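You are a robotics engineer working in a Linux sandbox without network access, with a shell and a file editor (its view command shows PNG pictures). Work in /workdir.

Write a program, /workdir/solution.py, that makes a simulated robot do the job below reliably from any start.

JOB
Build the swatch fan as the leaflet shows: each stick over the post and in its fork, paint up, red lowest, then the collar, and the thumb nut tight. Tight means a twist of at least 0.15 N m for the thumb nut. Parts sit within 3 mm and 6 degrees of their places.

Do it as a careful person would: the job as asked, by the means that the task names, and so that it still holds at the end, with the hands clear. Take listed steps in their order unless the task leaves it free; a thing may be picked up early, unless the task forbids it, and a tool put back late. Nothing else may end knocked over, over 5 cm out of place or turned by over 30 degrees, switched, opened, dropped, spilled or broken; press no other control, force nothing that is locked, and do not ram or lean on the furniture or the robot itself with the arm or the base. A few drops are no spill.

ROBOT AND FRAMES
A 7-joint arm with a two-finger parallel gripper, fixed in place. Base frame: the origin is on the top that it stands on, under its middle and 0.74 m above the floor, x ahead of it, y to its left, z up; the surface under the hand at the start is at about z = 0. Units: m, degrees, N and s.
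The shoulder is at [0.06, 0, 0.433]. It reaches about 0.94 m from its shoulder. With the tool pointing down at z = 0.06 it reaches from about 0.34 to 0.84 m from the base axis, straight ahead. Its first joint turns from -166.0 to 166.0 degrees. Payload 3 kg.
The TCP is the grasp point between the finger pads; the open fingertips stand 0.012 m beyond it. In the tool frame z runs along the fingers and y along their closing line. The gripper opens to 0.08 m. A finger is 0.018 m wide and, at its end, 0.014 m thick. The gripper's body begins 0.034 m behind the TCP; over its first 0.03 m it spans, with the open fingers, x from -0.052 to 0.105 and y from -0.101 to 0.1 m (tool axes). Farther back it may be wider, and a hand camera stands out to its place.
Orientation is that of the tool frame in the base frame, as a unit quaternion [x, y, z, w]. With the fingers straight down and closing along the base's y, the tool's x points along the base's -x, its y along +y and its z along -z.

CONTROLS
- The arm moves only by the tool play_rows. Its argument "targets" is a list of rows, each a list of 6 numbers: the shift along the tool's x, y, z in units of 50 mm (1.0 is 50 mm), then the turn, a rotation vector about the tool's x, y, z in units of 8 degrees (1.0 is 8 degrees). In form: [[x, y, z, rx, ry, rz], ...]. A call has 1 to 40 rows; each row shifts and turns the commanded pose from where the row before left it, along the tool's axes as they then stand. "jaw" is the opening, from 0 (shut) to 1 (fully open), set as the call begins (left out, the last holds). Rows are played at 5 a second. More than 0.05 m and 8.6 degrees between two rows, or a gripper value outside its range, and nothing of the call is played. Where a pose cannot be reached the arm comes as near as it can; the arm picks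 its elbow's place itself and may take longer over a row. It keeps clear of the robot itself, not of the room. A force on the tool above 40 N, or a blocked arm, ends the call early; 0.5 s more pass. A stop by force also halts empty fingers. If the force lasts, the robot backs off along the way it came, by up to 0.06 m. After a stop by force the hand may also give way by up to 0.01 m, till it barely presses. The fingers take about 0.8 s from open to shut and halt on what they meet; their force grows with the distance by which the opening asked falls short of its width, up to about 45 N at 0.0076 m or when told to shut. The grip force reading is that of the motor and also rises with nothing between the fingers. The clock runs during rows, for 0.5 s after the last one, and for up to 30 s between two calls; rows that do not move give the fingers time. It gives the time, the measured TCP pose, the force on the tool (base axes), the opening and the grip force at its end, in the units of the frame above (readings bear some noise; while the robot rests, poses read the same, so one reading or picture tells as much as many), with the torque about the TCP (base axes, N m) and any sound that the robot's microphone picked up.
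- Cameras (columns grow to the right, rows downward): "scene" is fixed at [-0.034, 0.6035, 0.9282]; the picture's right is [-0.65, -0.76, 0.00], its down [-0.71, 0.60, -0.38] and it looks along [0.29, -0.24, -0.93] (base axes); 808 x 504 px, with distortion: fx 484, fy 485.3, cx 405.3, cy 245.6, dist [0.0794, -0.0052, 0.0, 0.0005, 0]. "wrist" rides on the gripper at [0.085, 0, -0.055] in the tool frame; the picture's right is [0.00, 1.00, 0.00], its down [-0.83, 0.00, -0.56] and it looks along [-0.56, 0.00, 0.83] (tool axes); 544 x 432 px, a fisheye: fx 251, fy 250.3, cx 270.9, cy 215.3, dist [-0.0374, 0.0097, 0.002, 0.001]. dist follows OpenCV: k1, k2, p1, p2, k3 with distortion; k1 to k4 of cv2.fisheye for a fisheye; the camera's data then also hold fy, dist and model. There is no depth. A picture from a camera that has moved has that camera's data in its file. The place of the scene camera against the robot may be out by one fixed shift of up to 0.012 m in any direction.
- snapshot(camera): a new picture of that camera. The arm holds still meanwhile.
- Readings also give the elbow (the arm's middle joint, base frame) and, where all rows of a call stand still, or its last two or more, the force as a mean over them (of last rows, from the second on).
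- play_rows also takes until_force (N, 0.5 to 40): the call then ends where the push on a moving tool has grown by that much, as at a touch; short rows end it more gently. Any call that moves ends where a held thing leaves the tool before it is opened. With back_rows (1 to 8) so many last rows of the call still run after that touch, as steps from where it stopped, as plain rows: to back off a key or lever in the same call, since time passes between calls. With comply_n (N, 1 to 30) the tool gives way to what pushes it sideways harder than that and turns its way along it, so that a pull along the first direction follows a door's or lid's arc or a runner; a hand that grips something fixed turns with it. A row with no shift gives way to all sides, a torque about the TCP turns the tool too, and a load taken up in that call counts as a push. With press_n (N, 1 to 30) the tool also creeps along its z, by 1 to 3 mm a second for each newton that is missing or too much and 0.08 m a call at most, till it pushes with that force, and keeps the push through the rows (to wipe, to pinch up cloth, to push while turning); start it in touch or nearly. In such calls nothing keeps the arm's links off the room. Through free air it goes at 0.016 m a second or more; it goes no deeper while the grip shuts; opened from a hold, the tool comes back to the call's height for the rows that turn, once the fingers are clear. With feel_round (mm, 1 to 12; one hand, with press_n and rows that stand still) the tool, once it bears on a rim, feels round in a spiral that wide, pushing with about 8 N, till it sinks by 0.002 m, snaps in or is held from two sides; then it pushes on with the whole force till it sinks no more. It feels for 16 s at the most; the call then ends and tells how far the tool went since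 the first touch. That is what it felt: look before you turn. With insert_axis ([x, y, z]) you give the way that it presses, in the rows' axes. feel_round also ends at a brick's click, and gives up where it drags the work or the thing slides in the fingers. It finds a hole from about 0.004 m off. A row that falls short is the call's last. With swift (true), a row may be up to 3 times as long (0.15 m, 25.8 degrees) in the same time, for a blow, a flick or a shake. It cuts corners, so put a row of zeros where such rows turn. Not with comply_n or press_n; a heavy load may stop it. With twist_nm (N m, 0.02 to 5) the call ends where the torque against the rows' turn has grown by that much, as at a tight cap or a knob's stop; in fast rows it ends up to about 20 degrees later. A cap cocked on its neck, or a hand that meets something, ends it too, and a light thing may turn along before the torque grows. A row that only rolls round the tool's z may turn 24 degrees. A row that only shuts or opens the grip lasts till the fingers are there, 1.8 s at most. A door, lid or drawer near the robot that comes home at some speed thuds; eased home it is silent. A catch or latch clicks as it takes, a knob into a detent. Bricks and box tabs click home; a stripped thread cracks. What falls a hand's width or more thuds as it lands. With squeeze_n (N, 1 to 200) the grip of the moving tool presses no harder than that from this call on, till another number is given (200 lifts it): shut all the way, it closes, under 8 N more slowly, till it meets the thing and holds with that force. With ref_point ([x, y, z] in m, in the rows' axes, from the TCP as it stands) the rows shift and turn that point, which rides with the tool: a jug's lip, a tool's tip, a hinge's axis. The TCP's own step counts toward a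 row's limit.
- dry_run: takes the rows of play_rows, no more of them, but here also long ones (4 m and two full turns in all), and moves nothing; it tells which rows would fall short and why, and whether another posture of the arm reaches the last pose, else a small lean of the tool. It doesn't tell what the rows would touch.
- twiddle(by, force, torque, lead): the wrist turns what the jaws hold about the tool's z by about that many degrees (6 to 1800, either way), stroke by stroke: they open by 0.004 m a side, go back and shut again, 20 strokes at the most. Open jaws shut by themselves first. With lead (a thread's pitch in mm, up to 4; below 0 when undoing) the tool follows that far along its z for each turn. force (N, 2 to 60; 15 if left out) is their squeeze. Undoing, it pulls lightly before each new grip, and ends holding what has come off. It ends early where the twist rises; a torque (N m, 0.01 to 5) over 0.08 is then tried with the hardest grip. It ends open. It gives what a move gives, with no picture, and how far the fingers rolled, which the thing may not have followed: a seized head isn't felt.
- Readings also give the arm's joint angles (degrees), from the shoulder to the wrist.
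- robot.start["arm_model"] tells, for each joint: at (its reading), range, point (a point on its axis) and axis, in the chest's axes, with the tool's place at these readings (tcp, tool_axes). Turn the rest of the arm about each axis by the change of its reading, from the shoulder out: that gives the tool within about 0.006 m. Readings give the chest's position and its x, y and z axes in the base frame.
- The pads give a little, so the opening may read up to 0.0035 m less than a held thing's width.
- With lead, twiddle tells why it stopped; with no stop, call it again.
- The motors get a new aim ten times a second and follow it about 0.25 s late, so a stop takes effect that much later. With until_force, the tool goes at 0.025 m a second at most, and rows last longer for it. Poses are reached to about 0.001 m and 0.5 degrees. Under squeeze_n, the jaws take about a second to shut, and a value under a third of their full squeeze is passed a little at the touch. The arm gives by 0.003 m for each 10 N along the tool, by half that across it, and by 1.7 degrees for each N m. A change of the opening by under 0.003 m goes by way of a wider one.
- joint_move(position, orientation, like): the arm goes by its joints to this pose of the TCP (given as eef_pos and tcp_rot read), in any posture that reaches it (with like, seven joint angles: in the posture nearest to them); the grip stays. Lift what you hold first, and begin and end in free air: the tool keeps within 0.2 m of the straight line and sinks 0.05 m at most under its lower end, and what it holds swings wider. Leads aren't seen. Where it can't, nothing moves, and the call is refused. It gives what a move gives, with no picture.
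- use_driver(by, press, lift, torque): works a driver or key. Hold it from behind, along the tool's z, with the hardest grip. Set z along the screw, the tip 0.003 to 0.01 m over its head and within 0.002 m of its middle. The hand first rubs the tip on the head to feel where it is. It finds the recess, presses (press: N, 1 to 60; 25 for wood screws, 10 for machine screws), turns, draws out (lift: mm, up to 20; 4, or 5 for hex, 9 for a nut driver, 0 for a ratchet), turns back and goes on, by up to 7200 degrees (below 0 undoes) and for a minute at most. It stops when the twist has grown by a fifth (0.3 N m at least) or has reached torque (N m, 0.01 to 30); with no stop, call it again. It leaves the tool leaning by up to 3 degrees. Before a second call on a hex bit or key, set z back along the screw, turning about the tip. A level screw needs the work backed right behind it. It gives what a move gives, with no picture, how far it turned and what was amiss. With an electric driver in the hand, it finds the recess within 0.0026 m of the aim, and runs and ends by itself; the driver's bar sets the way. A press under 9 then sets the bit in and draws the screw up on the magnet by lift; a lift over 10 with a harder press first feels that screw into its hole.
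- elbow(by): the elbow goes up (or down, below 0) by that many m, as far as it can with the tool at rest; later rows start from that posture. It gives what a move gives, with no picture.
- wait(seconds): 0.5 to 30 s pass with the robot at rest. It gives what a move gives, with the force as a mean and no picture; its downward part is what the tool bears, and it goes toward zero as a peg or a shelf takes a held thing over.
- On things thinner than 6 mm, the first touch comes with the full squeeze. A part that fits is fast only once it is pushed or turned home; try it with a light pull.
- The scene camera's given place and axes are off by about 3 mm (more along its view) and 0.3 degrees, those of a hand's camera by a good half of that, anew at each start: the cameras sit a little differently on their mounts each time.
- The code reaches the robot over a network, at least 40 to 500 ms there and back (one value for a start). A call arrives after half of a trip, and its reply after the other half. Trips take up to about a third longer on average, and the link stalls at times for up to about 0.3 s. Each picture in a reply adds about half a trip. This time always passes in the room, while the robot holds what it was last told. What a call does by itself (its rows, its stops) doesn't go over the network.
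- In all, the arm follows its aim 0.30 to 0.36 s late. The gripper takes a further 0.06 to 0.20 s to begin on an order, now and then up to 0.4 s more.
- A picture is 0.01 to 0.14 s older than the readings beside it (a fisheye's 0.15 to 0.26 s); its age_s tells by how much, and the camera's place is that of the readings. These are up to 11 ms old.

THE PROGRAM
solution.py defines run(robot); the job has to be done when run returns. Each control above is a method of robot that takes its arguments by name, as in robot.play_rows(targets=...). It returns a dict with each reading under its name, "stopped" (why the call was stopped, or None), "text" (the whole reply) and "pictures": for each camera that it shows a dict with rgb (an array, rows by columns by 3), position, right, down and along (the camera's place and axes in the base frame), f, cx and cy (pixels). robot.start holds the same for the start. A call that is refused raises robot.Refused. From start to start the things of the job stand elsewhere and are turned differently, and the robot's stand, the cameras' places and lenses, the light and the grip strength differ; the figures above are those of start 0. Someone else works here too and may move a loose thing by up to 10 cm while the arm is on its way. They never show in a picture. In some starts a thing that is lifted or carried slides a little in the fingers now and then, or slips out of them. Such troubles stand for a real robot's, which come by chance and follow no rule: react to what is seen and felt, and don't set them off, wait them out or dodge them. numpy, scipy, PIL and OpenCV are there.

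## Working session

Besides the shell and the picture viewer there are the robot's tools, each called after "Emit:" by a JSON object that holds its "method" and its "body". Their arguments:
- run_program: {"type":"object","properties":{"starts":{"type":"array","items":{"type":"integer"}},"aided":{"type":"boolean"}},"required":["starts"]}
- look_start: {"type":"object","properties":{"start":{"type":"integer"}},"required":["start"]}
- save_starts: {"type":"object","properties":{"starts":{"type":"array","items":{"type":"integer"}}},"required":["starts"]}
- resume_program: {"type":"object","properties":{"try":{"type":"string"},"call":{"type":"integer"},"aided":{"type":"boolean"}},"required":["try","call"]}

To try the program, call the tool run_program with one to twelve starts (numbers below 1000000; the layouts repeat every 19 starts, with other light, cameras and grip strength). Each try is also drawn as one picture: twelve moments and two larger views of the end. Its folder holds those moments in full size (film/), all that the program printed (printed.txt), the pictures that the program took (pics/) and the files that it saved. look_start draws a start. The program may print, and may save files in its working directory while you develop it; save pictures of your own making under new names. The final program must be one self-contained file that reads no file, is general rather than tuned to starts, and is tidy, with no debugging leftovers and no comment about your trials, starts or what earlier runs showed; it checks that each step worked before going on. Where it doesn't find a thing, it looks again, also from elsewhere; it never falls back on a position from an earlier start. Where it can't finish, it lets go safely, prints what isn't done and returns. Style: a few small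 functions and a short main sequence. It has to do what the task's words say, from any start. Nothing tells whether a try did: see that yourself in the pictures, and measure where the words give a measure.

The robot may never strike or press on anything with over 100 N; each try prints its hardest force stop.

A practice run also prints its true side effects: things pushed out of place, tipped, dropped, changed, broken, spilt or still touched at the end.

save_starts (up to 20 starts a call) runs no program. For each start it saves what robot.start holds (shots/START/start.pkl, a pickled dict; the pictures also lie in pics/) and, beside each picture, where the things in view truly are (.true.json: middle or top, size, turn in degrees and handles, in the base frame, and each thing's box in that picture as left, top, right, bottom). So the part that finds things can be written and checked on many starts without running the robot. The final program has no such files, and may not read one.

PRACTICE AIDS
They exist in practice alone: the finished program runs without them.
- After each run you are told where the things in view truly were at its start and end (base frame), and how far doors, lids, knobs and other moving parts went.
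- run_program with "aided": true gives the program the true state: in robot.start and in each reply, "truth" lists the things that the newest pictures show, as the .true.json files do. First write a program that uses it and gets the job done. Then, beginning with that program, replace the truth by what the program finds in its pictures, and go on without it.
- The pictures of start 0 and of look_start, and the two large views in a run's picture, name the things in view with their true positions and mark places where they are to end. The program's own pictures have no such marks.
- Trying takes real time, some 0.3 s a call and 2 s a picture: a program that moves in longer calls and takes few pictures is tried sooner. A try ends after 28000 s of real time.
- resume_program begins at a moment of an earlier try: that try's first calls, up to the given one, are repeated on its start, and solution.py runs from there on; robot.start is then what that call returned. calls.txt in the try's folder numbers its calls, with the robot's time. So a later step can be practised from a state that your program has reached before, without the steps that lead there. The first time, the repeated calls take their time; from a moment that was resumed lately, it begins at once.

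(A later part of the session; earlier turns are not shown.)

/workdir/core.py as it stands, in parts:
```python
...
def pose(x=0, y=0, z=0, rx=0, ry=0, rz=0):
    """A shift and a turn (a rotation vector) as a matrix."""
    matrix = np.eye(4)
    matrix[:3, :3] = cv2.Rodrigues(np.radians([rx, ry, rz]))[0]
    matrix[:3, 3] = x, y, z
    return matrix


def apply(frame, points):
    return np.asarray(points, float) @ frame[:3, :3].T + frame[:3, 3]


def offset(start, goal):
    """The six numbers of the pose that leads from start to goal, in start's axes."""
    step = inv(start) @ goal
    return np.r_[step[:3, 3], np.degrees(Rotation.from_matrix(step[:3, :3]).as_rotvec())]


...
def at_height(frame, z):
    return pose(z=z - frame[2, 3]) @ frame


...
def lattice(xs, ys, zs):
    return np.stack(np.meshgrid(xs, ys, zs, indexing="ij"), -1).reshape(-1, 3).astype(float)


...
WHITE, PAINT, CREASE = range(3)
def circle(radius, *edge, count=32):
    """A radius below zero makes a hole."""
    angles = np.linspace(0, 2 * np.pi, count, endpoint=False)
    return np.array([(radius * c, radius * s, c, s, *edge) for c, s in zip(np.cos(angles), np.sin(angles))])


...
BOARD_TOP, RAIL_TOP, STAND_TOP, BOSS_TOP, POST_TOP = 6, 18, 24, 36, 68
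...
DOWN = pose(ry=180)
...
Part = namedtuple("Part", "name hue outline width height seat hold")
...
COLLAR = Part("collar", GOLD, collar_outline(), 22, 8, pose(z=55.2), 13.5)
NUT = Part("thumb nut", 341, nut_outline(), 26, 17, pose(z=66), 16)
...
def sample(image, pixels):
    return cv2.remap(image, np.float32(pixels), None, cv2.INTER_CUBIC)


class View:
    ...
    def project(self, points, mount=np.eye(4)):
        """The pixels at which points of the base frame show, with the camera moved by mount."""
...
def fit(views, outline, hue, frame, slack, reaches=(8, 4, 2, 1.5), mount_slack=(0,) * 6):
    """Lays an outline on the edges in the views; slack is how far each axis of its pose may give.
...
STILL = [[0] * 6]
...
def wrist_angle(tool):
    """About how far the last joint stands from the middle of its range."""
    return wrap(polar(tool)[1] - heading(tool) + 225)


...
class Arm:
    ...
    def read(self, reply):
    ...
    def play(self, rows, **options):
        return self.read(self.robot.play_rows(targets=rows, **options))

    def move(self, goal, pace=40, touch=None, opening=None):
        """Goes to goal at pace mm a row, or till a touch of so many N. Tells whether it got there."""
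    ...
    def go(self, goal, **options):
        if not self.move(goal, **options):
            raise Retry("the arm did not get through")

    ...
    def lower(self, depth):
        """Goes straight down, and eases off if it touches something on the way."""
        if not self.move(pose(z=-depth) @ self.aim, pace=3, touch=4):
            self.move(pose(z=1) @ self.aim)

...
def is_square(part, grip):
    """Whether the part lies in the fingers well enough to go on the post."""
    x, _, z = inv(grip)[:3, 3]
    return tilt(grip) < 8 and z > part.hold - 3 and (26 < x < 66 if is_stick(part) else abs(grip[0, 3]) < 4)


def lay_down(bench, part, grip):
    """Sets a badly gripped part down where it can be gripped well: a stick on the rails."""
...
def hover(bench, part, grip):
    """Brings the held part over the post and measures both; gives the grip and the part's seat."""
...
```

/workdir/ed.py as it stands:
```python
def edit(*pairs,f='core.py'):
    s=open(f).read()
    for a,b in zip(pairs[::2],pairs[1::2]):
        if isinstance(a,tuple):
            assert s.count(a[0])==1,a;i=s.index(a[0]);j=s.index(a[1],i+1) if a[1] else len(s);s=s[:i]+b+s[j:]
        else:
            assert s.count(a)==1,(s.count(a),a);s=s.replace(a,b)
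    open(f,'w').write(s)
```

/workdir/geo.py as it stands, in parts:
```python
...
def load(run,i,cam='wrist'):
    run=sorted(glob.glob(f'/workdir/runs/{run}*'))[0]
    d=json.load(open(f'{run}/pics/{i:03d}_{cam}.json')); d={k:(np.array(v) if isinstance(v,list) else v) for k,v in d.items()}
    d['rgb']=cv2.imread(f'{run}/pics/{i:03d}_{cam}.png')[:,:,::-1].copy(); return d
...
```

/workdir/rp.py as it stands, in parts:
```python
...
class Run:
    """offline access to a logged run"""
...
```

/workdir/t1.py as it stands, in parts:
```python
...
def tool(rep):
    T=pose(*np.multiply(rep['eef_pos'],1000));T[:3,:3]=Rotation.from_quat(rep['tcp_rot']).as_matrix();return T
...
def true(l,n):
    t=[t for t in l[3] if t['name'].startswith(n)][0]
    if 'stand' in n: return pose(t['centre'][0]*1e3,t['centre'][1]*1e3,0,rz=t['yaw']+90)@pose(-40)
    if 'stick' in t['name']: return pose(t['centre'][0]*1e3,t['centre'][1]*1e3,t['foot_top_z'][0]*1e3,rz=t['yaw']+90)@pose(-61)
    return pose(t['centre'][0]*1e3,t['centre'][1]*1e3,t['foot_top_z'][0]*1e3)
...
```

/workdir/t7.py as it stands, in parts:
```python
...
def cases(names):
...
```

```bash
cd /workdir && cat > t9.py <<'E'
from t7 import *
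C=[c for c in cases(['012_start'+s for s in '20 21 23 25 28 31'.split()]) if c[3] is NUT];nan=np.nan
for n,i,kind,p,v,T,r in C:
    if kind in('top','hover'):
        h=cv2.cvtColor(v.rgb,cv2.COLOR_RGB2HSV)[...,0];print(kind,np.percentile(sample(h,v.project(apply(T,lattice(range(-7,8),range(-7,8),[8,16])))[None]),[10,50,90]).round(),end=' ')
print()
for R,top,hue in [(13,16,341),(13,16,337),(13.2,16,337),(13.2,15.7,337),(13.4,15.5,337),(13.2,16,335)]:
    o=circle(R,top,0,PAINT,count=64);S=collections.defaultdict(list)
    for n,i,kind,p,v,T,r in C:
        if kind in('held','hover'):
            ref=v.tool@DOWN;z=offset(ref,T)[2];f=fit([v],o,hue,ref@pose(z=-16),(2,1,.5,.5,4,0));S['hand'].append(np.r_[offset(ref,f.frame)[[0,1,2,4]],f.support])
        else:
            f=fit([v],o,hue,T,(3,3,4,8,8,0));e=offset(r.bench.board,f.frame)
            if e[0]>-150:S[kind].append(np.r_[e[[2,3,4]],f.support])
    print(R,top,hue,*[f'{k} {np.mean(a,0).round(1)}±{np.std(a,0).round(1)}' for k,a in S.items()])
    if R==13.2 and top==16: print(np.array(S['hand']).T.round(1))
E
python3 t9.py | tr -s ' '
```

```text
top [344. 345. 346.] hover [342. 347. 349.] top [343. 344. 345.] top [343. 344. 345.] hover [343. 346. 348.] top [341. 342. 343.] hover [342. 343. 345.] top [342. 343. 344.] top [342. 343. 343.] hover [343. 346. 348.] top [340. 341. 342.] hover [342. 346. 347.] top [342. 343. 344.] top [343. 343. 344.] hover [340. 341. 343.] hover [340. 341. 343.] 
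13 16 341 top [11.4 -0.2 -2.6 1. ]±[1.2 0.5 0.4 0. ] pre [ 6.8 -0.3 1.1 1. ]±[0.3 0.8 0.9 0. ] hand [ 1.1 0.4 -15.9 -0.5 0.8]±[0.9 0.6 0.2 1.7 0.1]
13 16 337 top [10.9 -0.2 -3.1 1. ]±[1. 0.5 0.7 0. ] pre [ 6.3 -0.5 1.2 1. ]±[0.6 0.8 1.6 0. ] hand [ 1.1 0.3 -16. 0.2 0.8]±[1. 0.6 0.2 2.1 0.1]
13.2 16 337 top [ 9.7 -0.1 -3.6 1. ]±[1.1 0.5 0.7 0. ] pre [ 5.4 -0.4 1.1 1. ]±[0.5 0.9 1.4 0. ] hand [ 1.3 0.3 -16.1 0.9 0.7]±[1. 0.6 0.2 2. 0.1]
[[ 0.5 0.1 1.7 1.2 1.8 3.2 0.6 0.8 -0.3 0.2 1.4 2.5 2.6]
 [ 0.6 0.7 0.6 0.8 0.4 0.8 -1. -1. 0.6 0.6 0. 0.6 0.6]
 [-16.1 -16.2 -15.8 -16. -15.8 -16. -16. -16.3 -16.3 -16.3 -16. -16.1 -16.1]
 [ 1.2 5.2 -3.2 0.1 1. -0.5 -0.2 4.4 0.9 1.8 0.9 0.3 -0.2]
 [ 0.8 0.5 0.9 0.9 0.7 0.7 0.7 0.5 0.8 0.6 0.8 0.8 0.7]]
13.2 15.7 337 top [ 9.9 0. -3.4 1. ]±[1.1 0.5 0.8 0. ] pre [ 5.9 -0.4 0.5 1. ]±[0.5 0.8 1.2 0. ] hand [ 1.4 0.3 -16. -0. 0.7]±[1. 0.6 0.2 2. 0.1]
13.4 15.5 337 top [ 8.7 0. -3.6 1. ]±[1.1 0.5 0.8 0. ] pre [ 5.3 -0.5 -0.2 1. ]±[0.5 0.7 1.1 0. ] hand [ 1.6 0.3 -16. 0.1 0.7]±[1.1 0.6 0.2 2.2 0.1]
13.2 16 335 top [ 9.2 0. -3.8 1. ]±[1.1 0.5 1. 0. ] pre [ 5. -0.5 1.2 1. ]±[0.7 0.6 1.2 0. ] hand [ 1.3 0.3 -16.1 1.5 0.7]±[1.1 0.6 0.1 2.2 0.1]
[[ 0.7 0. 1.8 1.2 1.9 3.2 0.7 0.7 -0.2 0.1 1.3 2.7 2.8]
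 [ 0.6 0.7 0.6 0.8 0.3 1. -1. -0.9 0.5 0.4 0. 0.6 0.6]
 [-16.1 -16.3 -15.9 -16.1 -15.9 -16. -16. -16.3 -16.3 -16.2 -16. -16.1 -16.2]
 [ 1.4 6.3 -2.7 0.6 1.7 0.2 0.3 5.3 1.4 2.1 1.6 0.7 0.1]
 [ 0.7 0.5 0.8 0.9 0.7 0.7 0.6 0.5 0.7 0.6 0.7 0.8 0.7]]
```

```bash
cd /workdir && cat > t9.py <<'E'
from rp import *
for s in '20 21 25 31'.split():
    r=Run('012_start'+s)
    for i,t in r.txt.items():
        if 'comply_n' in t:
            for k in(i-1,i):
                r.arm.read(r.log[k][2]);print(s,k,round(wrist_angle(r.arm.tool)),r.log[k][2]['joint angles'][6],end=' | ')
            print()
print([j['range'] for j in r.start['arm_model']['joints']] if 'joints' in r.start['arm_model'] else r.start['arm_model'].keys())
print(r.log[291][2]['text'][:900])
E
python3 t9.py; cat x1.py
```

```text
20 294 50 8.3 | 20 295 138 74.1 | 
21 268 50 -11.3 | 21 269 138 58.7 | 
25 292 51 -15.1 | 25 293 139 60.4 | 
31 290 50 -6.5 | 31 291 138 59.9 | 
31 298 52 -4.2 | 31 299 139 65.0 | 
dict_keys(['at', 'range', 'point', 'axis', 'slides', 'tcp', 'tool_axes'])
time: 518.0
eef_pos: [0.5703, 0.1181, 0.0843]
tcp_rot: [0.643, 0.764, 0.027, 0.034]
contact_force: [-2.0, -1.4, 3.9]
ft_torque: [-0.02, 0.03, -0.02]
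width: 0.0248
finger_force: 39.1
joint angles: [39.5, 39.7, -19.5, 127.6, 46.3, 14.0, 59.9]
elbow: [0.2804, 0.1432, 0.6264]
joints allow a turn about the tool's z of: [70.0, -350.0]
chest position: [0.0001, 0.0001, 0.4331]
chest axes: [[1.0, 0.0, 0.0001], [0.0, 1.0, 0.0], [-0.0001, 0.0, 1.0]]

def run(robot):
    np.set_printoptions(suppress=True,linewidth=200,precision=1)
    robot.start.setdefault('pictures',{}).update(robot.snapshot(camera='wrist')['pictures'])
    a=Arm(robot)
    def st(tag,rep=None,look=True):
        T={t['name']:t for t in robot.snapshot(camera='wrist')['truth']} if look else {}
        print(tag,a.tool[:3,3],round(heading(a.tool)),*([rep['contact_force'],(rep['stopped'] or '')[:40]] if rep else []),*[(T[n]['centre'],T[n]['yaw'],T[n]['tilt']) for n in('thumb nut','swatch stand') if n in T])
    st('start');base=a.aim
    for dx in (0,-1,-2,-3,-4,1,2,3,4):
        a.move(at_height(base,88)@pose(dx),pace=3);a.move(at_height(base,78)@pose(dx),pace=1,touch=3);z=a.tool[:3,3].copy()
        r=a.read(robot.play_rows(targets=[[0]*6]*8,press_n=4,comply_n=1));st(f'{dx} {z}',r,False)
        a.move(at_height(a.aim,88),pace=3)
    a.move(at_height(base,88)@pose(rz=-120),pace=3);a.move(at_height(a.aim,78),pace=1,touch=3)
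    for k in range(3):
        r=a.read(robot.play_rows(targets=[[0]*6]*3+[[0,0,0,0,0,1]]*10,press_n=4,comply_n=1));st('turn',r)
        ok=a.move(pose(z=3)@a.aim,pace=.6,touch=3);st(f'pull {ok}',None,False)
        a.move(at_height(a.aim,78),pace=1,touch=3)
```

```bash
cd /workdir && cat > fr.py <<'E'
import pickle,glob,sys,re
from core import *
np.set_printoptions(suppress=True,linewidth=200,precision=1)
def T(r):
    t=pose(*np.multiply(r['eef_pos'],1000));t[:3,:3]=Rotation.from_quat(r['tcp_rot']).as_matrix();return t
for d in sorted(sum((glob.glob(f'runs/{a}*') for a in sys.argv[1:]),[])):
    log=pickle.load(open(d+'/log.pkl','rb'));out=[];L=open(d+'/log.txt').read().split('\n')
    for k,l in enumerate(L):
        m=re.match(r"\s+> in_hand \('(\w+)",l)
        if m: name=m[1]
        if 'feel_round' in l:
            i=int(l.split()[0]);a=T(log[i-1][2]);o=offset(a@DOWN,T(log[i][2])@DOWN);out.append('%s(%.1f,%.1f,%.0f)'%(name[:3],*o[:3]))
    print(d[5:],*out)
E
python3 fr.py 012; python3 -c "
import json;d=json.load(open('/workdir/shots/0/pics/000_scene.true.json'));print([t for t in d['things'] if 'collar' in t['name'] or 'nut' in t['name']])"
```

```text
012_start20 ora(-0.2,-0.2,-24) yel(-2.0,0.2,-23) gre(2.0,-0.5,-19) blu(1.3,-1.1,-10) pin(0.3,1.3,-12) col(-3.0,0.6,-13)
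012_start21 ora(-1.5,0.7,-25) yel(-1.2,1.5,-24) gre(2.7,0.6,-18) tea(-0.4,0.4,-16) pur(-0.9,1.7,-14) pin(-1.0,1.8,-12) col(-2.4,1.8,-12)
012_start23 red(-1.3,0.7,-27) gre(-1.4,-0.8,-15) pin(0.8,0.0,-11) col(-2.1,-1.3,-12)
012_start25 gre(-0.4,0.1,-21) tea(-1.5,-1.1,-18) blu(-1.5,-0.4,-16) pur(-1.0,-0.7,-14) pin(-0.7,-0.0,-10) col(-2.1,-0.5,-13)
012_start28 ora(-1.1,0.0,-24) pur(1.7,-0.6,-13) col(-0.6,-1.0,-13)
012_start31 gre(-1.1,1.5,-16) pin(-0.5,0.2,-10) col(-1.7,0.6,-13) thu(-4.7,1.2,-1)
[{'name': 'gold collar', 'centre': [0.142, 0.637, 0.01], 'size': [0.022, 0.022, 0.008], 'yaw': -76.0, 'tilt': 0, 'foot_top_z': [0.006, 0.014], 'box': [316, 377, 329, 390]}, {'name': 'thumb nut', 'centre': [0.104, 0.369, 0.013], 'size': [0.026, 0.026, 0.017], 'yaw': -5.0, 'tilt': 22, 'foot_top_z': [0.0, 0.026], 'box': [437, 298, 453, 312]}]
```

```bash
cd /workdir && grep -B4 -A22 "left the tool" runs/012_start20/log.txt | grep -v dry_run | tr -s ' ' | cut -c1-175; cat > t9.py <<'E'
from t7 import *
C=[c for c in cases(['012_start'+s for s in '20 21 23 25 28 31'.split()]) if c[3] is COLLAR];nan=np.nan
for R in (11,11.15,11.3):
    o=np.vstack([circle(R, 8, np.nan, PAINT, count=48), circle(R, np.nan, 8, CREASE),circle(-3.2, 8, 8, CREASE, count=12)]);S=collections.defaultdict(list)
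    for n,i,kind,p,v,T,r in C:
        if kind in('held','hover'):
            ref=v.tool@DOWN;f=fit([v],o,p.hue,ref@pose(z=-15.8),(2,1,.5,.5,2,0));S['hand'].append(np.r_[offset(ref,f.frame)[[0,1,2,4]],f.support])
        else:
            f=fit([v],o,p.hue,T,(3,3,4,8,8,0));e=offset(r.bench.board,f.frame)
            if e[0]>-150:S[kind].append(np.r_[e[[2,3,4]],f.support])
    print(R,*[f'{k} {np.mean(a,0).round(1)}±{np.std(a,0).round(1)}' for k,a in S.items()])
E
python3 t9.py | tr -s ' '
```

```text
11 top [10.8 0.2 -0.3 1. ]±[0.6 0.5 1. 0. ] pre [ 9.1 0.2 -0.5 1. ]±[0.1 0.1 0.6 0. ] hand [ 3. 0.3 -15.4 -1.1 0.9]±[0.7 0.6 0.1 0.6 0. ]
11.15 top [9.6 0.2 0.7 1. ]±[0.6 0.5 1.1 0. ] pre [ 8.2 0.2 -0.3 1. ]±[0.1 0.1 0.6 0. ] hand [ 3. 0.3 -15.5 -0.5 0.9]±[0.7 0.6 0.1 0.6 0. ]
11.3 top [8.5 0.2 1.6 1. ]±[0.6 0.7 0.9 0. ] pre [ 7.4 0.3 -0. 1. ]±[0.1 0.2 0.5 0. ] hand [ 3.1 0.3 -15.6 -0. 0.9]±[0.7 0.6 0.1 0.6 0. ]
```

```bash
cd /workdir && python3 - <<'E'
from ed import edit
edit('''circle(11, 8, np.nan, PAINT, count=48), circle(11, np.nan, 8, CREASE),''','''circle(11.4, 8, np.nan, PAINT, count=48), circle(11.4, np.nan, 8, CREASE),''',
('def nut_outline','def stand_outline'),'',
'Part("thumb nut", 341, nut_outline(),','Part("thumb nut", 342, circle(13.1, 16, 0, PAINT, count=64),',
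'(2, 1, 0.5, 0.5, 4, 0)','(2, 1, 0.5, 0.5, 2, 0)',
'wrist_angle(bench.stand @ DOWN) - 50','wrist_angle(bench.stand @ DOWN) - 80',
('def slip_over','def seat_error'),'''def touch_post(arm, seat, grip):
    """Lowers the held part toward its seat from over the post; tells whether it meets the post's top."""
    arm.go(at_height(seat, POST_TOP + 3) @ inv(grip), pace=3)
    return not arm.move(at_height(seat, POST_TOP - 6) @ inv(grip), pace=1.5, touch=3)


def slip_over(arm, seat, grip):
    """Slides a part down the post, feeling for the hole if need be; tells whether it went on."""
    if touch_post(arm, seat, grip):
        arm.play(STILL * 5, press_n=3, feel_round=2.5)
    height = (arm.tool @ grip)[2, 3]
    if height < POST_TOP - 4:
        arm.lower(height - seat[2, 3])
    return height < POST_TOP - 4


def start_thread(arm, seat, grip):
    """Gives the nut a quarter turn on the post, ever farther from the aim, till it resists a light pull."""
    for radius, angle in [(0, 0), *product((1.3, 2.4), (180, 0, 120, 300, 240, 60))]:
        if touch_post(arm, seat @ pose(*apply(pose(rz=angle), (radius, 0, 0))), grip):
            arm.play(STILL * 3 + [[0, 0, 0, 0, 0, 1]] * 11, press_n=4, comply_n=1, ref_point=list(grip[:3, 3] / 1000))
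            if not arm.move(pose(z=4) @ arm.aim, pace=1, touch=3):
                return True
    return False


def put_on_post(bench, part, grip):
    """Puts the held part on the post, or sets it down if it lies too badly in the fingers for that."""
    for _ in range(3):
        if is_square(part, grip):
            grip, seat = hover(bench, part, grip)
        if not is_square(part, grip):
            break
        bench.places[part.name] = seat
        if (start_thread if part is NUT else slip_over)(bench.arm, seat, grip):
            return
    lay_down(bench, part, grip)


''')
edit('ref_point=list(grip[:3, 3] / 1000)','ref_point=(grip[:3, 3] / 1000).tolist()')
E
python3 - <<'E'
import re
L=open('/workdir/runs/012_start20/log.txt').read().split('\n')
k=[i for i,l in enumerate(L) if 'let_go' in l][0]
for l in L[k-7:k+26]:
    if 'dry_run' not in l: print(re.sub(' +',' ',l)[:170])
E
```

```text
70 pick play 4 t=133 [304.4 335.5 46.5] F [-0.2, -0.5, -0.2] w 21.7 
71 pick play 10 {'until_force': 3} t=136 [305. 335.3 27.7] F [0.8, -0.8, -0.7] w 21.7 
72 pick play 3 {'jaw': 0.0} t=138 [304.6 335.4 27.6] F [0.5, -0.1, 0.1] w 10.6 
73 pick play 7 {'until_force': 6} t=141 [304.1 336.4 56.7] F [0.0, -0.1, -1.4] w 10.6 
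74 pick snapshot 
 > in_hand ('yellow stick', '[-40.2 0.7 -8.8 0.2 0.1 0.1]')
75 put_on_post/hover play 5 t=144 [303.6 335.4 90.9] F [0.8, 0.4, 0.4] w 0.1 
76 let_go play 3 {'jaw': 0.13} t=146 [303.6 335.4 90.9] F [-0.3, -0.2, 0.0] w 9.9 
77 let_go play 4 t=148 [303.2 335.3 117.4] F [-0.1, -1.6, 0.3] w 9.9 
78 is_seated/seat_error play 7 t=150 [357.5 513.9 103.4] F [-0.4, 0.6, 0.1] w 9.9 
79 is_seated/seat_error snapshot 
 > seat_error ('yellow stick', '[None]', 'stand', '[-0.2 0.8 0. 0. 0. -0.2]')
81 pick/find/look_over play 7 {'jaw': 0.75} t=154 [360.2 334.6 131.1] F [-0.7, 0.3, 0.4] w 59.4 
82 pick/find/look_over snapshot 
 > first_free ('yellow stick', 'place', '[ -59.9 -153.2 18.9 -0. 1.2 -0.4]', 'tool', '[ -19.7 -153.5 27.2 -0. 1.2 -0.4]')
84 pick play 4 {'jaw': 0.28} t=158 [302.4 335.7 91.4] F [0.9, 0.6, -0.2] w 21.7 
85 pick play 5 t=160 [301.9 336.4 57.5] F [-0.7, 0.1, -0.7] w 21.7 
86 pick snapshot 
 > first_free ('yellow stick', 'place', '[ -60. -153.4 19.7 -0.2 0.6 -0.4]', 'tool', '[ -19.9 -153.7 28.5 -0.2 0.6 -0.4]')
88 pick play 4 t=163 [300.2 337.7 48.7] F [0.3, 0.4, -0.3] w 21.7 
89 pick play 11 {'until_force': 3} t=166 [300.3 337.2 27.1] F [1.1, 0.6, 0.1] w 21.7 
90 pick play 3 {'jaw': 0.0} t=168 [300.3 337.1 26.9] F [0.6, -0.2, 0.5] w 10.7 
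91 pick play 7 {'until_force': 6} t=170 [300.3 337.2 57.2] F [-0.5, -0.4, 0.0] w 10.6 
92 pick snapshot 
 > in_hand ('yellow stick', '[-39.2 1. -7.6 0. -0.1 -0.4]')
93 put_on_post/hover play 5 t=173 [300.6 334.8 91.6] F [-0.2, 0.8, 0.3] w 10.6 
94 put_on_post/hover play 7 t=176 [353.6 509.8 87.8] F [-0.4, -0.8, 0.1] w 10.6 
95 put_on_post/hover snapshot 
 > in_hand ('yellow stick', '[-39.3 1. -7.4 0.1 0.1 -0.3]')
96 put_on_post play 6 t=179 [355. 510.1 79. ] F [-0.1, 0.1, 0.3] w 10.6 
```

```bash
cd /workdir && cat core.py tail.py > solution.py; python3 -c "import solution"
```

```text
(no output)
```

Emit:
{"method": "run_program", "body": {"starts": [22,24,26,27,29,30,32,33,34,35,36,37]}}

```text
start 22: the program ran to its end; ended at 510 s after 266 calls; force stops 0; side effects: none; picture: runs/013_start22/film.png
truly, at the start (base frame, m): red swatch stick middle [0.143, -0.276, 0.021], turned 180.0 degrees; orange swatch stick middle [0.591, -0.276, 0.021], turned 180.0 degrees; yellow swatch stick middle [0.235, -0.276, 0.021], turned 180.0 degrees; green swatch stick middle [0.683, -0.276, 0.021], turned 180.0 degrees; teal swatch stick middle [0.097, -0.276, 0.021], turned 180.0 degrees; blue swatch stick middle [0.545, -0.276, 0.021], turned 180.0 degrees; purple swatch stick middle [0.637, -0.276, 0.021], turned 180.0 degrees; pink swatch stick middle [0.189, -0.276, 0.021], turned 180.0 degrees; gold collar middle [0.756, -0.227, 0.004], turned -70.0 degrees; thumb nut middle [0.476, -0.168, 0.015], turned 40.0 degrees; swatch stand middle [0.39, -0.31, 0.037], turned 180.0 degrees; black work board middle [0.39, -0.265, 0.009], turned 180.0 degrees; leaflet middle [0.343, -0.542, 0.133], turned -178.0 degrees
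truly, at the end (base frame, m): red swatch stick middle [0.448, -0.29, 0.039], turned -110.0 degrees; orange swatch stick middle [0.437, -0.309, 0.041], turned -130.0 degrees; yellow swatch stick middle [0.421, -0.323, 0.044], turned -150.0 degrees; green swatch stick middle [0.401, -0.33, 0.046], turned -170.0 degrees; teal swatch stick middle [0.379, -0.329, 0.048], turned 170.0 degrees; blue swatch stick middle [0.36, -0.322, 0.051], turned 150.0 degrees; purple swatch stick middle [0.343, -0.309, 0.053], turned 130.0 degrees; pink swatch stick middle [0.333, -0.29, 0.056], turned 109.0 degrees; thumb nut middle [0.39, -0.27, 0.072], turned -111.0 degrees; swatch stand middle [0.39, -0.31, 0.037], turned 180.0 degrees; black work board middle [0.39, -0.265, 0.009], turned 180.0 degrees; leaflet middle [0.343, -0.542, 0.133], turned -178.0 degrees
The fan is built and the thumb nut is tight.
calls 267 time 510.3

start 24: the program ran to its end; ended at 499 s after 267 calls; force stops 0; side effects: none; picture: runs/013_start24/film.png
truly, at the start (base frame, m): red swatch stick middle [0.402, -0.059, 0.021], turned -135.0 degrees; orange swatch stick middle [0.719, 0.258, 0.021], turned -135.0 degrees; yellow swatch stick middle [0.467, 0.006, 0.021], turned -135.0 degrees; green swatch stick middle [0.784, 0.323, 0.021], turned -135.0 degrees; teal swatch stick middle [0.37, -0.091, 0.021], turned -135.0 degrees; blue swatch stick middle [0.687, 0.225, 0.021], turned -135.0 degrees; purple swatch stick middle [0.752, 0.29, 0.021], turned -135.0 degrees; pink swatch stick middle [0.435, -0.026, 0.021], turned -135.0 degrees; gold collar middle [0.398, 0.06, 0.01], turned -92.0 degrees; thumb nut middle [0.301, -0.008, 0.015], turned -150.0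 degrees; pink towel middle [0.271, -0.241, 0.027], its own corners [[0.3, -0.139, 0.003], [0.295, -0.27, 0.003], [0.152, -0.246, 0.006], [0.39, -0.201, 0.003]], 21% lying open; swatch stand middle [0.601, 0.092, 0.037], turned -135.0 degrees; leaflet middle [0.752, -0.083, 0.133], turned -135.0 degrees; black work board middle [0.569, 0.124, 0.009], turned -135.0 degrees
truly, at the end (base frame, m): red swatch stick middle [0.629, 0.146, 0.039], turned -65.0 degrees; orange swatch stick middle [0.634, 0.126, 0.041], turned -85.0 degrees; yellow swatch stick middle [0.632, 0.105, 0.044], turned -105.0 degrees; green swatch stick middle [0.623, 0.085, 0.046], turned -125.0 degrees; teal swatch stick middle [0.608, 0.07, 0.048], turned -146.0 degrees; blue swatch stick middle [0.589, 0.061, 0.051], turned -165.0 degrees; purple swatch stick middle [0.568, 0.06, 0.053], turned 175.0 degrees; pink swatch stick middle [0.547, 0.066, 0.056], turned 155.0 degrees; thumb nut middle [0.573, 0.12, 0.072], turned 67.0 degrees; swatch stand middle [0.601, 0.092, 0.037], turned -135.0 degrees; black work board middle [0.569, 0.124, 0.009], turned -135.0 degrees; leaflet middle [0.752, -0.083, 0.133], turned -135.0 degrees
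The fan is built and the thumb nut is tight.
calls 268 time 498.6

start 26: the program ran to its end; ended at 537 s after 292 calls; force stops 0; side effects: none; picture: runs/013_start26/film.png
truly, at the start (base frame, m): red swatch stick middle [0.402, -0.059, 0.021], turned -135.0 degrees; orange swatch stick middle [0.719, 0.258, 0.021], turned -135.0 degrees; yellow swatch stick middle [0.467, 0.006, 0.021], turned -135.0 degrees; green swatch stick middle [0.784, 0.323, 0.021], turned -135.0 degrees; teal swatch stick middle [0.37, -0.091, 0.021], turned -135.0 degrees; blue swatch stick middle [0.687, 0.226, 0.021], turned -135.0 degrees; purple swatch stick middle [0.752, 0.291, 0.021], turned -135.0 degrees; pink swatch stick middle [0.435, -0.026, 0.021], turned -135.0 degrees; gold collar middle [0.404, 0.083, 0.01], turned 151.0 degrees; thumb nut middle [0.476, 0.265, 0.012], turned -151.0 degrees; swatch stand middle [0.601, 0.092, 0.037], turned -135.0 degrees; black work board middle [0.569, 0.124, 0.009], turned -135.0 degrees; leaflet middle [0.778, -0.055, 0.133], turned -137.0 degrees; pink towel middle [0.271, -0.241, 0.027], its own corners [[0.3, -0.139, 0.003], [0.295, -0.27, 0.003], [0.152, -0.246, 0.006], [0.39, -0.201, 0.003]], 21% lying open
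truly, at the end (base frame, m): red swatch stick middle [0.627, 0.147, 0.039], turned -65.0 degrees; orange swatch stick middle [0.633, 0.126, 0.041], turned -85.0 degrees; yellow swatch stick middle [0.631, 0.104, 0.044], turned -105.0 degrees; green swatch stick middle [0.622, 0.086, 0.046], turned -125.0 degrees; teal swatch stick middle [0.607, 0.07, 0.048], turned -145.0 degrees; blue swatch stick middle [0.588, 0.061, 0.051], turned -165.0 degrees; purple swatch stick middle [0.566, 0.059, 0.053], turned 175.0 degrees; pink swatch stick middle [0.546, 0.065, 0.056], turned 155.0 degrees; thumb nut middle [0.572, 0.12, 0.072], turned 67.0 degrees; swatch stand middle [0.6, 0.092, 0.037], turned -135.0 degrees; black work board middle [0.569, 0.124, 0.009], turned -135.0 degrees; leaflet middle [0.778, -0.055, 0.133], turned -137.0 degrees
The fan is built and the thumb nut is tight.
calls 293 time 537.3

start 27: the program ran to its end; ended at 539 s after 302 calls; force stops 0; side effects: none; picture: runs/013_start27/film.png
truly, at the start (base frame, m): red swatch stick middle [0.326, 0.243, 0.021], turned -90.0 degrees; orange swatch stick middle [0.326, 0.691, 0.021], turned -90.0 degrees; yellow swatch stick middle [0.326, 0.335, 0.021], turned -90.0 degrees; green swatch stick middle [0.326, 0.783, 0.021], turned -90.0 degrees; teal swatch stick middle [0.326, 0.197, 0.021], turned -90.0 degrees; blue swatch stick middle [0.326, 0.645, 0.021], turned -90.0 degrees; purple swatch stick middle [0.326, 0.737, 0.021], turned -90.0 degrees; pink swatch stick middle [0.326, 0.289, 0.021], turned -90.0 degrees; gold collar middle [0.191, 0.594, 0.01], turned -175.0 degrees; thumb nut middle [0.208, 0.421, 0.015], turned -153.0 degrees; pink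 towel middle [0.362, 0.021, 0.027], its own corners [[0.31, 0.113, 0.003], [0.399, 0.018, 0.003], [0.282, -0.066, 0.006], [0.418, 0.134, 0.003]], 21% lying open; leaflet middle [0.595, 0.467, 0.133], turned -91.0 degrees; swatch stand middle [0.36, 0.49, 0.037], turned -90.0 degrees
truly, at the end (base frame, m): red swatch stick middle [0.34, 0.548, 0.039], turned -20.0 degrees; orange swatch stick middle [0.358, 0.536, 0.041], turned -40.0 degrees; yellow swatch stick middle [0.372, 0.52, 0.044], turned -59.0 degrees; green swatch stick middle [0.379, 0.5, 0.046], turned -79.0 degrees; teal swatch stick middle [0.379, 0.479, 0.048], turned -100.0 degrees; blue swatch stick middle [0.373, 0.459, 0.051], turned -120.0 degrees; purple swatch stick middle [0.358, 0.443, 0.053], turned -140.0 degrees; pink swatch stick middle [0.34, 0.432, 0.056], turned -160.0 degrees; thumb nut middle [0.319, 0.49, 0.072], turned 65.0 degrees; swatch stand middle [0.359, 0.49, 0.037], turned -90.0 degrees; black work board middle [0.315, 0.49, 0.009], turned -90.0 degrees; leaflet middle [0.595, 0.467, 0.133], turned -91.0 degrees
collar: it is no longer where it was; trying again
The fan is built and the thumb nut is tight.
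calls 303 time 538.6

start 29: the program ran to its end; ended at 584 s after 323 calls; force stops 0; side effects: none; picture: runs/013_start29/film.png
truly, at the start (base frame, m): red swatch stick middle [0.402, -0.059, 0.021], turned -135.0 degrees; orange swatch stick middle [0.719, 0.258, 0.021], turned -135.0 degrees; yellow swatch stick middle [0.467, 0.006, 0.021], turned -135.0 degrees; green swatch stick middle [0.784, 0.323, 0.021], turned -135.0 degrees; teal swatch stick middle [0.37, -0.091, 0.021], turned -135.0 degrees; blue swatch stick middle [0.687, 0.225, 0.021], turned -135.0 degrees; purple swatch stick middle [0.752, 0.29, 0.021], turned -135.0 degrees; pink swatch stick middle [0.435, -0.026, 0.021], turned -135.0 degrees; gold collar middle [0.619, 0.242, 0.01], turned 170.0 degrees; thumb nut middle [0.435, 0.132, 0.015], turned 94.0 degrees; pink towel middle [0.271, -0.241, 0.027], its own corners [[0.3, -0.139, 0.003], [0.295, -0.27, 0.003], [0.152, -0.246, 0.006], [0.39, -0.201, 0.003]], 21% lying open; leaflet middle [0.701, -0.128, 0.133], turned -135.0 degrees
truly, at the end (base frame, m): red swatch stick middle [0.625, 0.147, 0.039], turned -65.0 degrees; orange swatch stick middle [0.632, 0.127, 0.041], turned -84.0 degrees; yellow swatch stick middle [0.63, 0.106, 0.044], turned -105.0 degrees; green swatch stick middle [0.621, 0.087, 0.046], turned -125.0 degrees; teal swatch stick middle [0.606, 0.071, 0.048], turned -145.0 degrees; blue swatch stick middle [0.587, 0.062, 0.051], turned -165.0 degrees; purple swatch stick middle [0.566, 0.06, 0.053], turned 175.0 degrees; pink swatch stick middle [0.546, 0.066, 0.056], turned 155.0 degrees; thumb nut middle [0.571, 0.121, 0.072], turned -48.0 degrees; swatch stand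 middle [0.599, 0.093, 0.037], turned -135.0 degrees; black work board middle [0.569, 0.124, 0.009], turned -135.0 degrees; leaflet middle [0.701, -0.128, 0.133], turned -135.0 degrees
The fan is built and the thumb nut is tight.
calls 324 time 583.8

start 30: the program ran to its end; ended at 583 s after 264 calls; force stops 0; side effects: none; picture: runs/013_start30/film.png
truly, at the start (base frame, m): red swatch stick middle [0.402, -0.059, 0.021], turned -135.0 degrees; orange swatch stick middle [0.719, 0.258, 0.021], turned -135.0 degrees; yellow swatch stick middle [0.467, 0.006, 0.021], turned -135.0 degrees; green swatch stick middle [0.784, 0.323, 0.021], turned -135.0 degrees; teal swatch stick middle [0.37, -0.091, 0.021], turned -135.0 degrees; blue swatch stick middle [0.687, 0.225, 0.021], turned -135.0 degrees; purple swatch stick middle [0.752, 0.29, 0.021], turned -135.0 degrees; pink swatch stick middle [0.435, -0.026, 0.021], turned -135.0 degrees; gold collar middle [0.362, -0.017, 0.01], turned -80.0 degrees; thumb nut middle [0.427, 0.168, 0.015], turned 46.0 degrees; leaflet middle [0.745, -0.082, 0.133], turned -135.0 degrees; pink towel middle [0.271, -0.241, 0.027], its own corners [[0.3, -0.139, 0.003], [0.295, -0.27, 0.003], [0.152, -0.246, 0.006], [0.39, -0.201, 0.003]], 21% lying open; swatch stand middle [0.601, 0.092, 0.037], turned -135.0 degrees; black work board middle [0.569, 0.124, 0.009], turned -135.0 degrees
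truly, at the end (base frame, m): red swatch stick middle [0.626, 0.145, 0.039], turned -65.0 degrees; orange swatch stick middle [0.633, 0.125, 0.041], turned -85.0 degrees; yellow swatch stick middle [0.631, 0.104, 0.044], turned -105.0 degrees; green swatch stick middle [0.622, 0.084, 0.046], turned -125.0 degrees; teal swatch stick middle [0.607, 0.07, 0.048], turned -145.0 degrees; blue swatch stick middle [0.588, 0.061, 0.051], turned -165.0 degrees; purple swatch stick middle [0.567, 0.059, 0.053], turned 175.0 degrees; pink swatch stick middle [0.546, 0.064, 0.056], turned 155.0 degrees; gold collar middle [0.572, 0.119, 0.06], turned -80.0 degrees; thumb nut middle [0.572, 0.12, 0.072], turned -99.0 degrees; swatch stand middle [0.6, 0.092, 0.037], turned -135.0 degrees; black work board middle [0.569, 0.124, 0.009], turned -135.0 degrees; leaflet middle [0.745, -0.082, 0.133], turned -135.0 degrees
The fan is built and the thumb nut is tight.
calls 265 time 583.2

start 32: the program ran to its end; ended at 515 s after 263 calls; force stops 0; side effects: none; picture: runs/013_start32/film.png
truly, at the start (base frame, m): red swatch stick middle [0.402, -0.059, 0.021], turned -135.0 degrees; orange swatch stick middle [0.719, 0.258, 0.021], turned -135.0 degrees; yellow swatch stick middle [0.467, 0.006, 0.021], turned -135.0 degrees; green swatch stick middle [0.784, 0.323, 0.021], turned -135.0 degrees; teal swatch stick middle [0.37, -0.091, 0.021], turned -135.0 degrees; blue swatch stick middle [0.687, 0.225, 0.021], turned -135.0 degrees; purple swatch stick middle [0.752, 0.29, 0.021], turned -135.0 degrees; pink swatch stick middle [0.435, -0.026, 0.021], turned -135.0 degrees; gold collar middle [0.358, -0.017, 0.01], turned 82.0 degrees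; thumb nut middle [0.425, 0.159, 0.015], turned 76.0 degrees; swatch stand middle [0.601, 0.092, 0.037], turned -135.0 degrees; black work board middle [0.569, 0.124, 0.009], turned -135.0 degrees; leaflet middle [0.754, -0.084, 0.133], turned -133.0 degrees; pink towel middle [0.271, -0.241, 0.027], its own corners [[0.3, -0.139, 0.003], [0.295, -0.27, 0.003], [0.152, -0.246, 0.006], [0.39, -0.201, 0.003]], 21% lying open
truly, at the end (base frame, m): red swatch stick middle [0.626, 0.146, 0.039], turned -65.0 degrees; orange swatch stick middle [0.632, 0.126, 0.041], turned -85.0 degrees; yellow swatch stick middle [0.63, 0.104, 0.044], turned -105.0 degrees; green swatch stick middle [0.621, 0.085, 0.046], turned -124.0 degrees; teal swatch stick middle [0.607, 0.07, 0.048], turned -145.0 degrees; blue swatch stick middle [0.588, 0.061, 0.051], turned -164.0 degrees; purple swatch stick middle [0.566, 0.059, 0.053], turned 176.0 degrees; pink swatch stick middle [0.546, 0.065, 0.056], turned 156.0 degrees; thumb nut middle [0.571, 0.12, 0.072], turned -65.0 degrees; swatch stand middle [0.6, 0.092, 0.037], turned -134.0 degrees; black work board middle [0.569, 0.124, 0.009], turned -135.0 degrees; leaflet middle [0.754, -0.084, 0.133], turned -133.0 degrees
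The fan is built and the thumb nut is tight.
calls 264 time 515.0

start 33: the program ran to its end; ended at 510 s after 265 calls; force stops 0; side effects: none; picture: runs/013_start33/film.png
truly, at the start (base frame, m): red swatch stick middle [0.326, 0.143, 0.021], turned -90.0 degrees; orange swatch stick middle [0.326, 0.591, 0.021], turned -90.0 degrees; yellow swatch stick middle [0.326, 0.235, 0.021], turned -90.0 degrees; green swatch stick middle [0.326, 0.683, 0.021], turned -90.0 degrees; teal swatch stick middle [0.326, 0.097, 0.021], turned -90.0 degrees; blue swatch stick middle [0.326, 0.545, 0.021], turned -90.0 degrees; purple swatch stick middle [0.326, 0.637, 0.021], turned -90.0 degrees; pink swatch stick middle [0.326, 0.189, 0.021], turned -90.0 degrees; gold collar middle [0.424, 0.628, 0.01], turned 64.0 degrees; thumb nut middle [0.186, 0.45, 0.015], turned 94.0 degrees; swatch stand middle [0.36, 0.39, 0.037], turned -90.0 degrees; black work board middle [0.315, 0.39, 0.009], turned -90.0 degrees; leaflet middle [0.592, 0.424, 0.133], turned -91.0 degrees
truly, at the end (base frame, m): red swatch stick middle [0.34, 0.447, 0.039], turned -20.0 degrees; orange swatch stick middle [0.358, 0.436, 0.041], turned -40.0 degrees; yellow swatch stick middle [0.372, 0.42, 0.044], turned -60.0 degrees; green swatch stick middle [0.38, 0.401, 0.046], turned -80.0 degrees; teal swatch stick middle [0.379, 0.379, 0.048], turned -100.0 degrees; blue swatch stick middle [0.372, 0.359, 0.051], turned -120.0 degrees; purple swatch stick middle [0.358, 0.343, 0.053], turned -140.0 degrees; pink swatch stick middle [0.341, 0.332, 0.056], turned -160.0 degrees; gold collar middle [0.319, 0.39, 0.06], turned 65.0 degrees; thumb nut middle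 [0.319, 0.389, 0.072], turned -53.0 degrees; swatch stand middle [0.359, 0.39, 0.037], turned -90.0 degrees; black work board middle [0.315, 0.39, 0.009], turned -90.0 degrees; leaflet middle [0.592, 0.424, 0.133], turned -91.0 degrees
The fan is built and the thumb nut is tight.
calls 266 time 510.0

start 34: the program ran to its end; ended at 459 s after 261 calls; force stops 0; side effects: none; picture: runs/013_start34/film.png
truly, at the start (base frame, m): red swatch stick middle [0.402, -0.059, 0.021], turned -135.0 degrees; orange swatch stick middle [0.719, 0.258, 0.021], turned -135.0 degrees; yellow swatch stick middle [0.467, 0.006, 0.021], turned -135.0 degrees; green swatch stick middle [0.784, 0.323, 0.021], turned -135.0 degrees; teal swatch stick middle [0.37, -0.091, 0.021], turned -135.0 degrees; blue swatch stick middle [0.687, 0.225, 0.021], turned -135.0 degrees; purple swatch stick middle [0.752, 0.29, 0.021], turned -135.0 degrees; pink swatch stick middle [0.435, -0.026, 0.021], turned -135.0 degrees; gold collar middle [0.479, 0.196, 0.01], turned 41.0 degrees; thumb nut middle [0.515, 0.274, 0.015], turned 119.0 degrees; black work board middle [0.569, 0.124, 0.009], turned -135.0 degrees; swatch stand middle [0.601, 0.092, 0.037], turned -135.0 degrees; leaflet middle [0.763, -0.071, 0.133], turned -135.0 degrees
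truly, at the end (base frame, m): red swatch stick middle [0.628, 0.146, 0.039], turned -65.0 degrees; orange swatch stick middle [0.634, 0.126, 0.041], turned -85.0 degrees; yellow swatch stick middle [0.632, 0.104, 0.044], turned -105.0 degrees; green swatch stick middle [0.623, 0.085, 0.046], turned -125.0 degrees; teal swatch stick middle [0.607, 0.07, 0.048], turned -145.0 degrees; blue swatch stick middle [0.588, 0.062, 0.051], turned -165.0 degrees; purple swatch stick middle [0.567, 0.059, 0.053], turned 175.0 degrees; pink swatch stick middle [0.547, 0.066, 0.056], turned 155.0 degrees; thumb nut middle [0.573, 0.12, 0.072], turned -22.0 degrees; swatch stand middle [0.601, 0.092, 0.037], turned -135.0 degrees; black work board middle [0.569, 0.124, 0.009], turned -135.0 degrees; leaflet middle [0.763, -0.071, 0.133], turned -135.0 degrees
The fan is built and the thumb nut is tight.
calls 262 time 458.6

start 35: the program ran to its end; ended at 559 s after 269 calls; force stops 0; side effects: none; picture: runs/013_start35/film.png
truly, at the start (base frame, m): red swatch stick middle [0.402, -0.059, 0.021], turned -135.0 degrees; orange swatch stick middle [0.719, 0.258, 0.021], turned -135.0 degrees; yellow swatch stick middle [0.467, 0.006, 0.021], turned -135.0 degrees; green swatch stick middle [0.784, 0.323, 0.021], turned -135.0 degrees; teal swatch stick middle [0.37, -0.091, 0.021], turned -135.0 degrees; blue swatch stick middle [0.687, 0.225, 0.021], turned -135.0 degrees; purple swatch stick middle [0.752, 0.29, 0.021], turned -135.0 degrees; pink swatch stick middle [0.435, -0.026, 0.021], turned -135.0 degrees; gold collar middle [0.384, 0.043, 0.01], turned 23.0 degrees; thumb nut middle [0.402, 0.168, 0.015], turned 73.0 degrees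; swatch stand middle [0.601, 0.092, 0.037], turned -135.0 degrees; black work board middle [0.569, 0.124, 0.009], turned -135.0 degrees; leaflet middle [0.77, -0.068, 0.133], turned -134.0 degrees
truly, at the end (base frame, m): red swatch stick middle [0.626, 0.146, 0.039], turned -65.0 degrees; orange swatch stick middle [0.632, 0.126, 0.041], turned -85.0 degrees; yellow swatch stick middle [0.631, 0.104, 0.044], turned -104.0 degrees; green swatch stick middle [0.622, 0.085, 0.046], turned -125.0 degrees; teal swatch stick middle [0.607, 0.07, 0.048], turned -145.0 degrees; blue swatch stick middle [0.588, 0.061, 0.051], turned -165.0 degrees; purple swatch stick middle [0.566, 0.059, 0.053], turned 175.0 degrees; pink swatch stick middle [0.546, 0.065, 0.056], turned 155.0 degrees; thumb nut middle [0.572, 0.12, 0.072], turned -72.0 degrees; swatch stand middle [0.6, 0.092, 0.037], turned -135.0 degrees; black work board middle [0.569, 0.123, 0.009], turned -135.0 degrees; leaflet middle [0.77, -0.068, 0.133], turned -134.0 degrees
The fan is built and the thumb nut is tight.
calls 270 time 559.0

start 36: the program ran to its end; ended at 566 s after 292 calls; force stops 0; side effects: none; picture: runs/013_start36/film.png
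truly, at the start (base frame, m): red swatch stick middle [0.367, -0.023, 0.021], turned -135.0 degrees; orange swatch stick middle [0.684, 0.293, 0.021], turned -135.0 degrees; yellow swatch stick middle [0.432, 0.042, 0.021], turned -135.0 degrees; green swatch stick middle [0.749, 0.359, 0.021], turned -135.0 degrees; teal swatch stick middle [0.334, -0.056, 0.021], turned -135.0 degrees; blue swatch stick middle [0.651, 0.261, 0.021], turned -135.0 degrees; purple swatch stick middle [0.716, 0.326, 0.021], turned -135.0 degrees; pink swatch stick middle [0.4, 0.009, 0.021], turned -135.0 degrees; gold collar middle [0.48, -0.054, 0.01], turned 170.0 degrees; thumb nut middle [0.53, 0.31, 0.015], turned 139.0 degrees; pink towel middle [0.236, -0.206, 0.027], its own corners [[0.264, -0.104, 0.003], [0.26, -0.234, 0.003], [0.117, -0.211, 0.006], [0.355, -0.166, 0.003]], 21% lying open; leaflet middle [0.746, -0.021, 0.133], turned -136.0 degrees; swatch stand middle [0.566, 0.127, 0.037], turned -135.0 degrees; black work board middle [0.534, 0.159, 0.009], turned -135.0 degrees
truly, at the end (base frame, m): red swatch stick middle [0.592, 0.182, 0.039], turned -65.0 degrees; orange swatch stick middle [0.597, 0.161, 0.041], turned -85.0 degrees; yellow swatch stick middle [0.596, 0.14, 0.044], turned -105.0 degrees; green swatch stick middle [0.587, 0.12, 0.046], turned -125.0 degrees; teal swatch stick middle [0.572, 0.106, 0.048], turned -145.0 degrees; blue swatch stick middle [0.553, 0.097, 0.051], turned -165.0 degrees; purple swatch stick middle [0.532, 0.095, 0.053], turned 175.0 degrees; pink swatch stick middle [0.511, 0.101, 0.056], turned 155.0 degrees; thumb nut middle [0.537, 0.156, 0.072], turned 5.0 degrees; swatch stand middle [0.565, 0.127, 0.037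], turned -135.0 degrees; black work board middle [0.534, 0.159, 0.009], turned -135.0 degrees; leaflet middle [0.746, -0.021, 0.133], turned -136.0 degrees
The fan is built and the thumb nut is tight.
calls 293 time 566.3

start 37: the program ran to its end; ended at 563 s after 267 calls; force stops 0; side effects: none; picture: runs/013_start37/film.png
truly, at the start (base frame, m): red swatch stick middle [0.326, 0.193, 0.021], turned -90.0 degrees; orange swatch stick middle [0.326, 0.641, 0.021], turned -90.0 degrees; yellow swatch stick middle [0.326, 0.285, 0.021], turned -90.0 degrees; green swatch stick middle [0.326, 0.733, 0.021], turned -90.0 degrees; teal swatch stick middle [0.326, 0.147, 0.021], turned -90.0 degrees; blue swatch stick middle [0.326, 0.595, 0.021], turned -90.0 degrees; purple swatch stick middle [0.326, 0.687, 0.021], turned -90.0 degrees; pink swatch stick middle [0.326, 0.239, 0.021], turned -90.0 degrees; gold collar middle [0.235, 0.295, 0.01], turned -20.0 degrees; thumb nut middle [0.167, 0.337, 0.015], turned 126.0 degrees; pink towel middle [0.362, -0.029, 0.027], its own corners [[0.31, 0.063, 0.003], [0.399, -0.032, 0.003], [0.282, -0.116, 0.006], [0.418, 0.084, 0.003]], 21% lying open; leaflet middle [0.591, 0.457, 0.133], turned -92.0 degrees; swatch stand middle [0.36, 0.44, 0.037], turned -90.0 degrees
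truly, at the end (base frame, m): red swatch stick middle [0.34, 0.498, 0.039], turned -20.0 degrees; orange swatch stick middle [0.359, 0.487, 0.041], turned -40.0 degrees; yellow swatch stick middle [0.372, 0.47, 0.044], turned -60.0 degrees; green swatch stick middle [0.379, 0.451, 0.046], turned -79.0 degrees; teal swatch stick middle [0.38, 0.43, 0.048], turned -100.0 degrees; blue swatch stick middle [0.373, 0.41, 0.051], turned -120.0 degrees; purple swatch stick middle [0.359, 0.394, 0.053], turned -140.0 degrees; pink swatch stick middle [0.341, 0.383, 0.056], turned -160.0 degrees; thumb nut middle [0.319, 0.44, 0.072], turned -30.0 degrees; swatch stand middle [0.359, 0.44, 0.037], turned -90.0 degrees; black work board middle [0.315, 0.44, 0.009], turned -90.0 degrees; leaflet middle [0.591, 0.457, 0.133], turned -92.0 degrees
The fan is built and the thumb nut is tight.
calls 268 time 562.9
```

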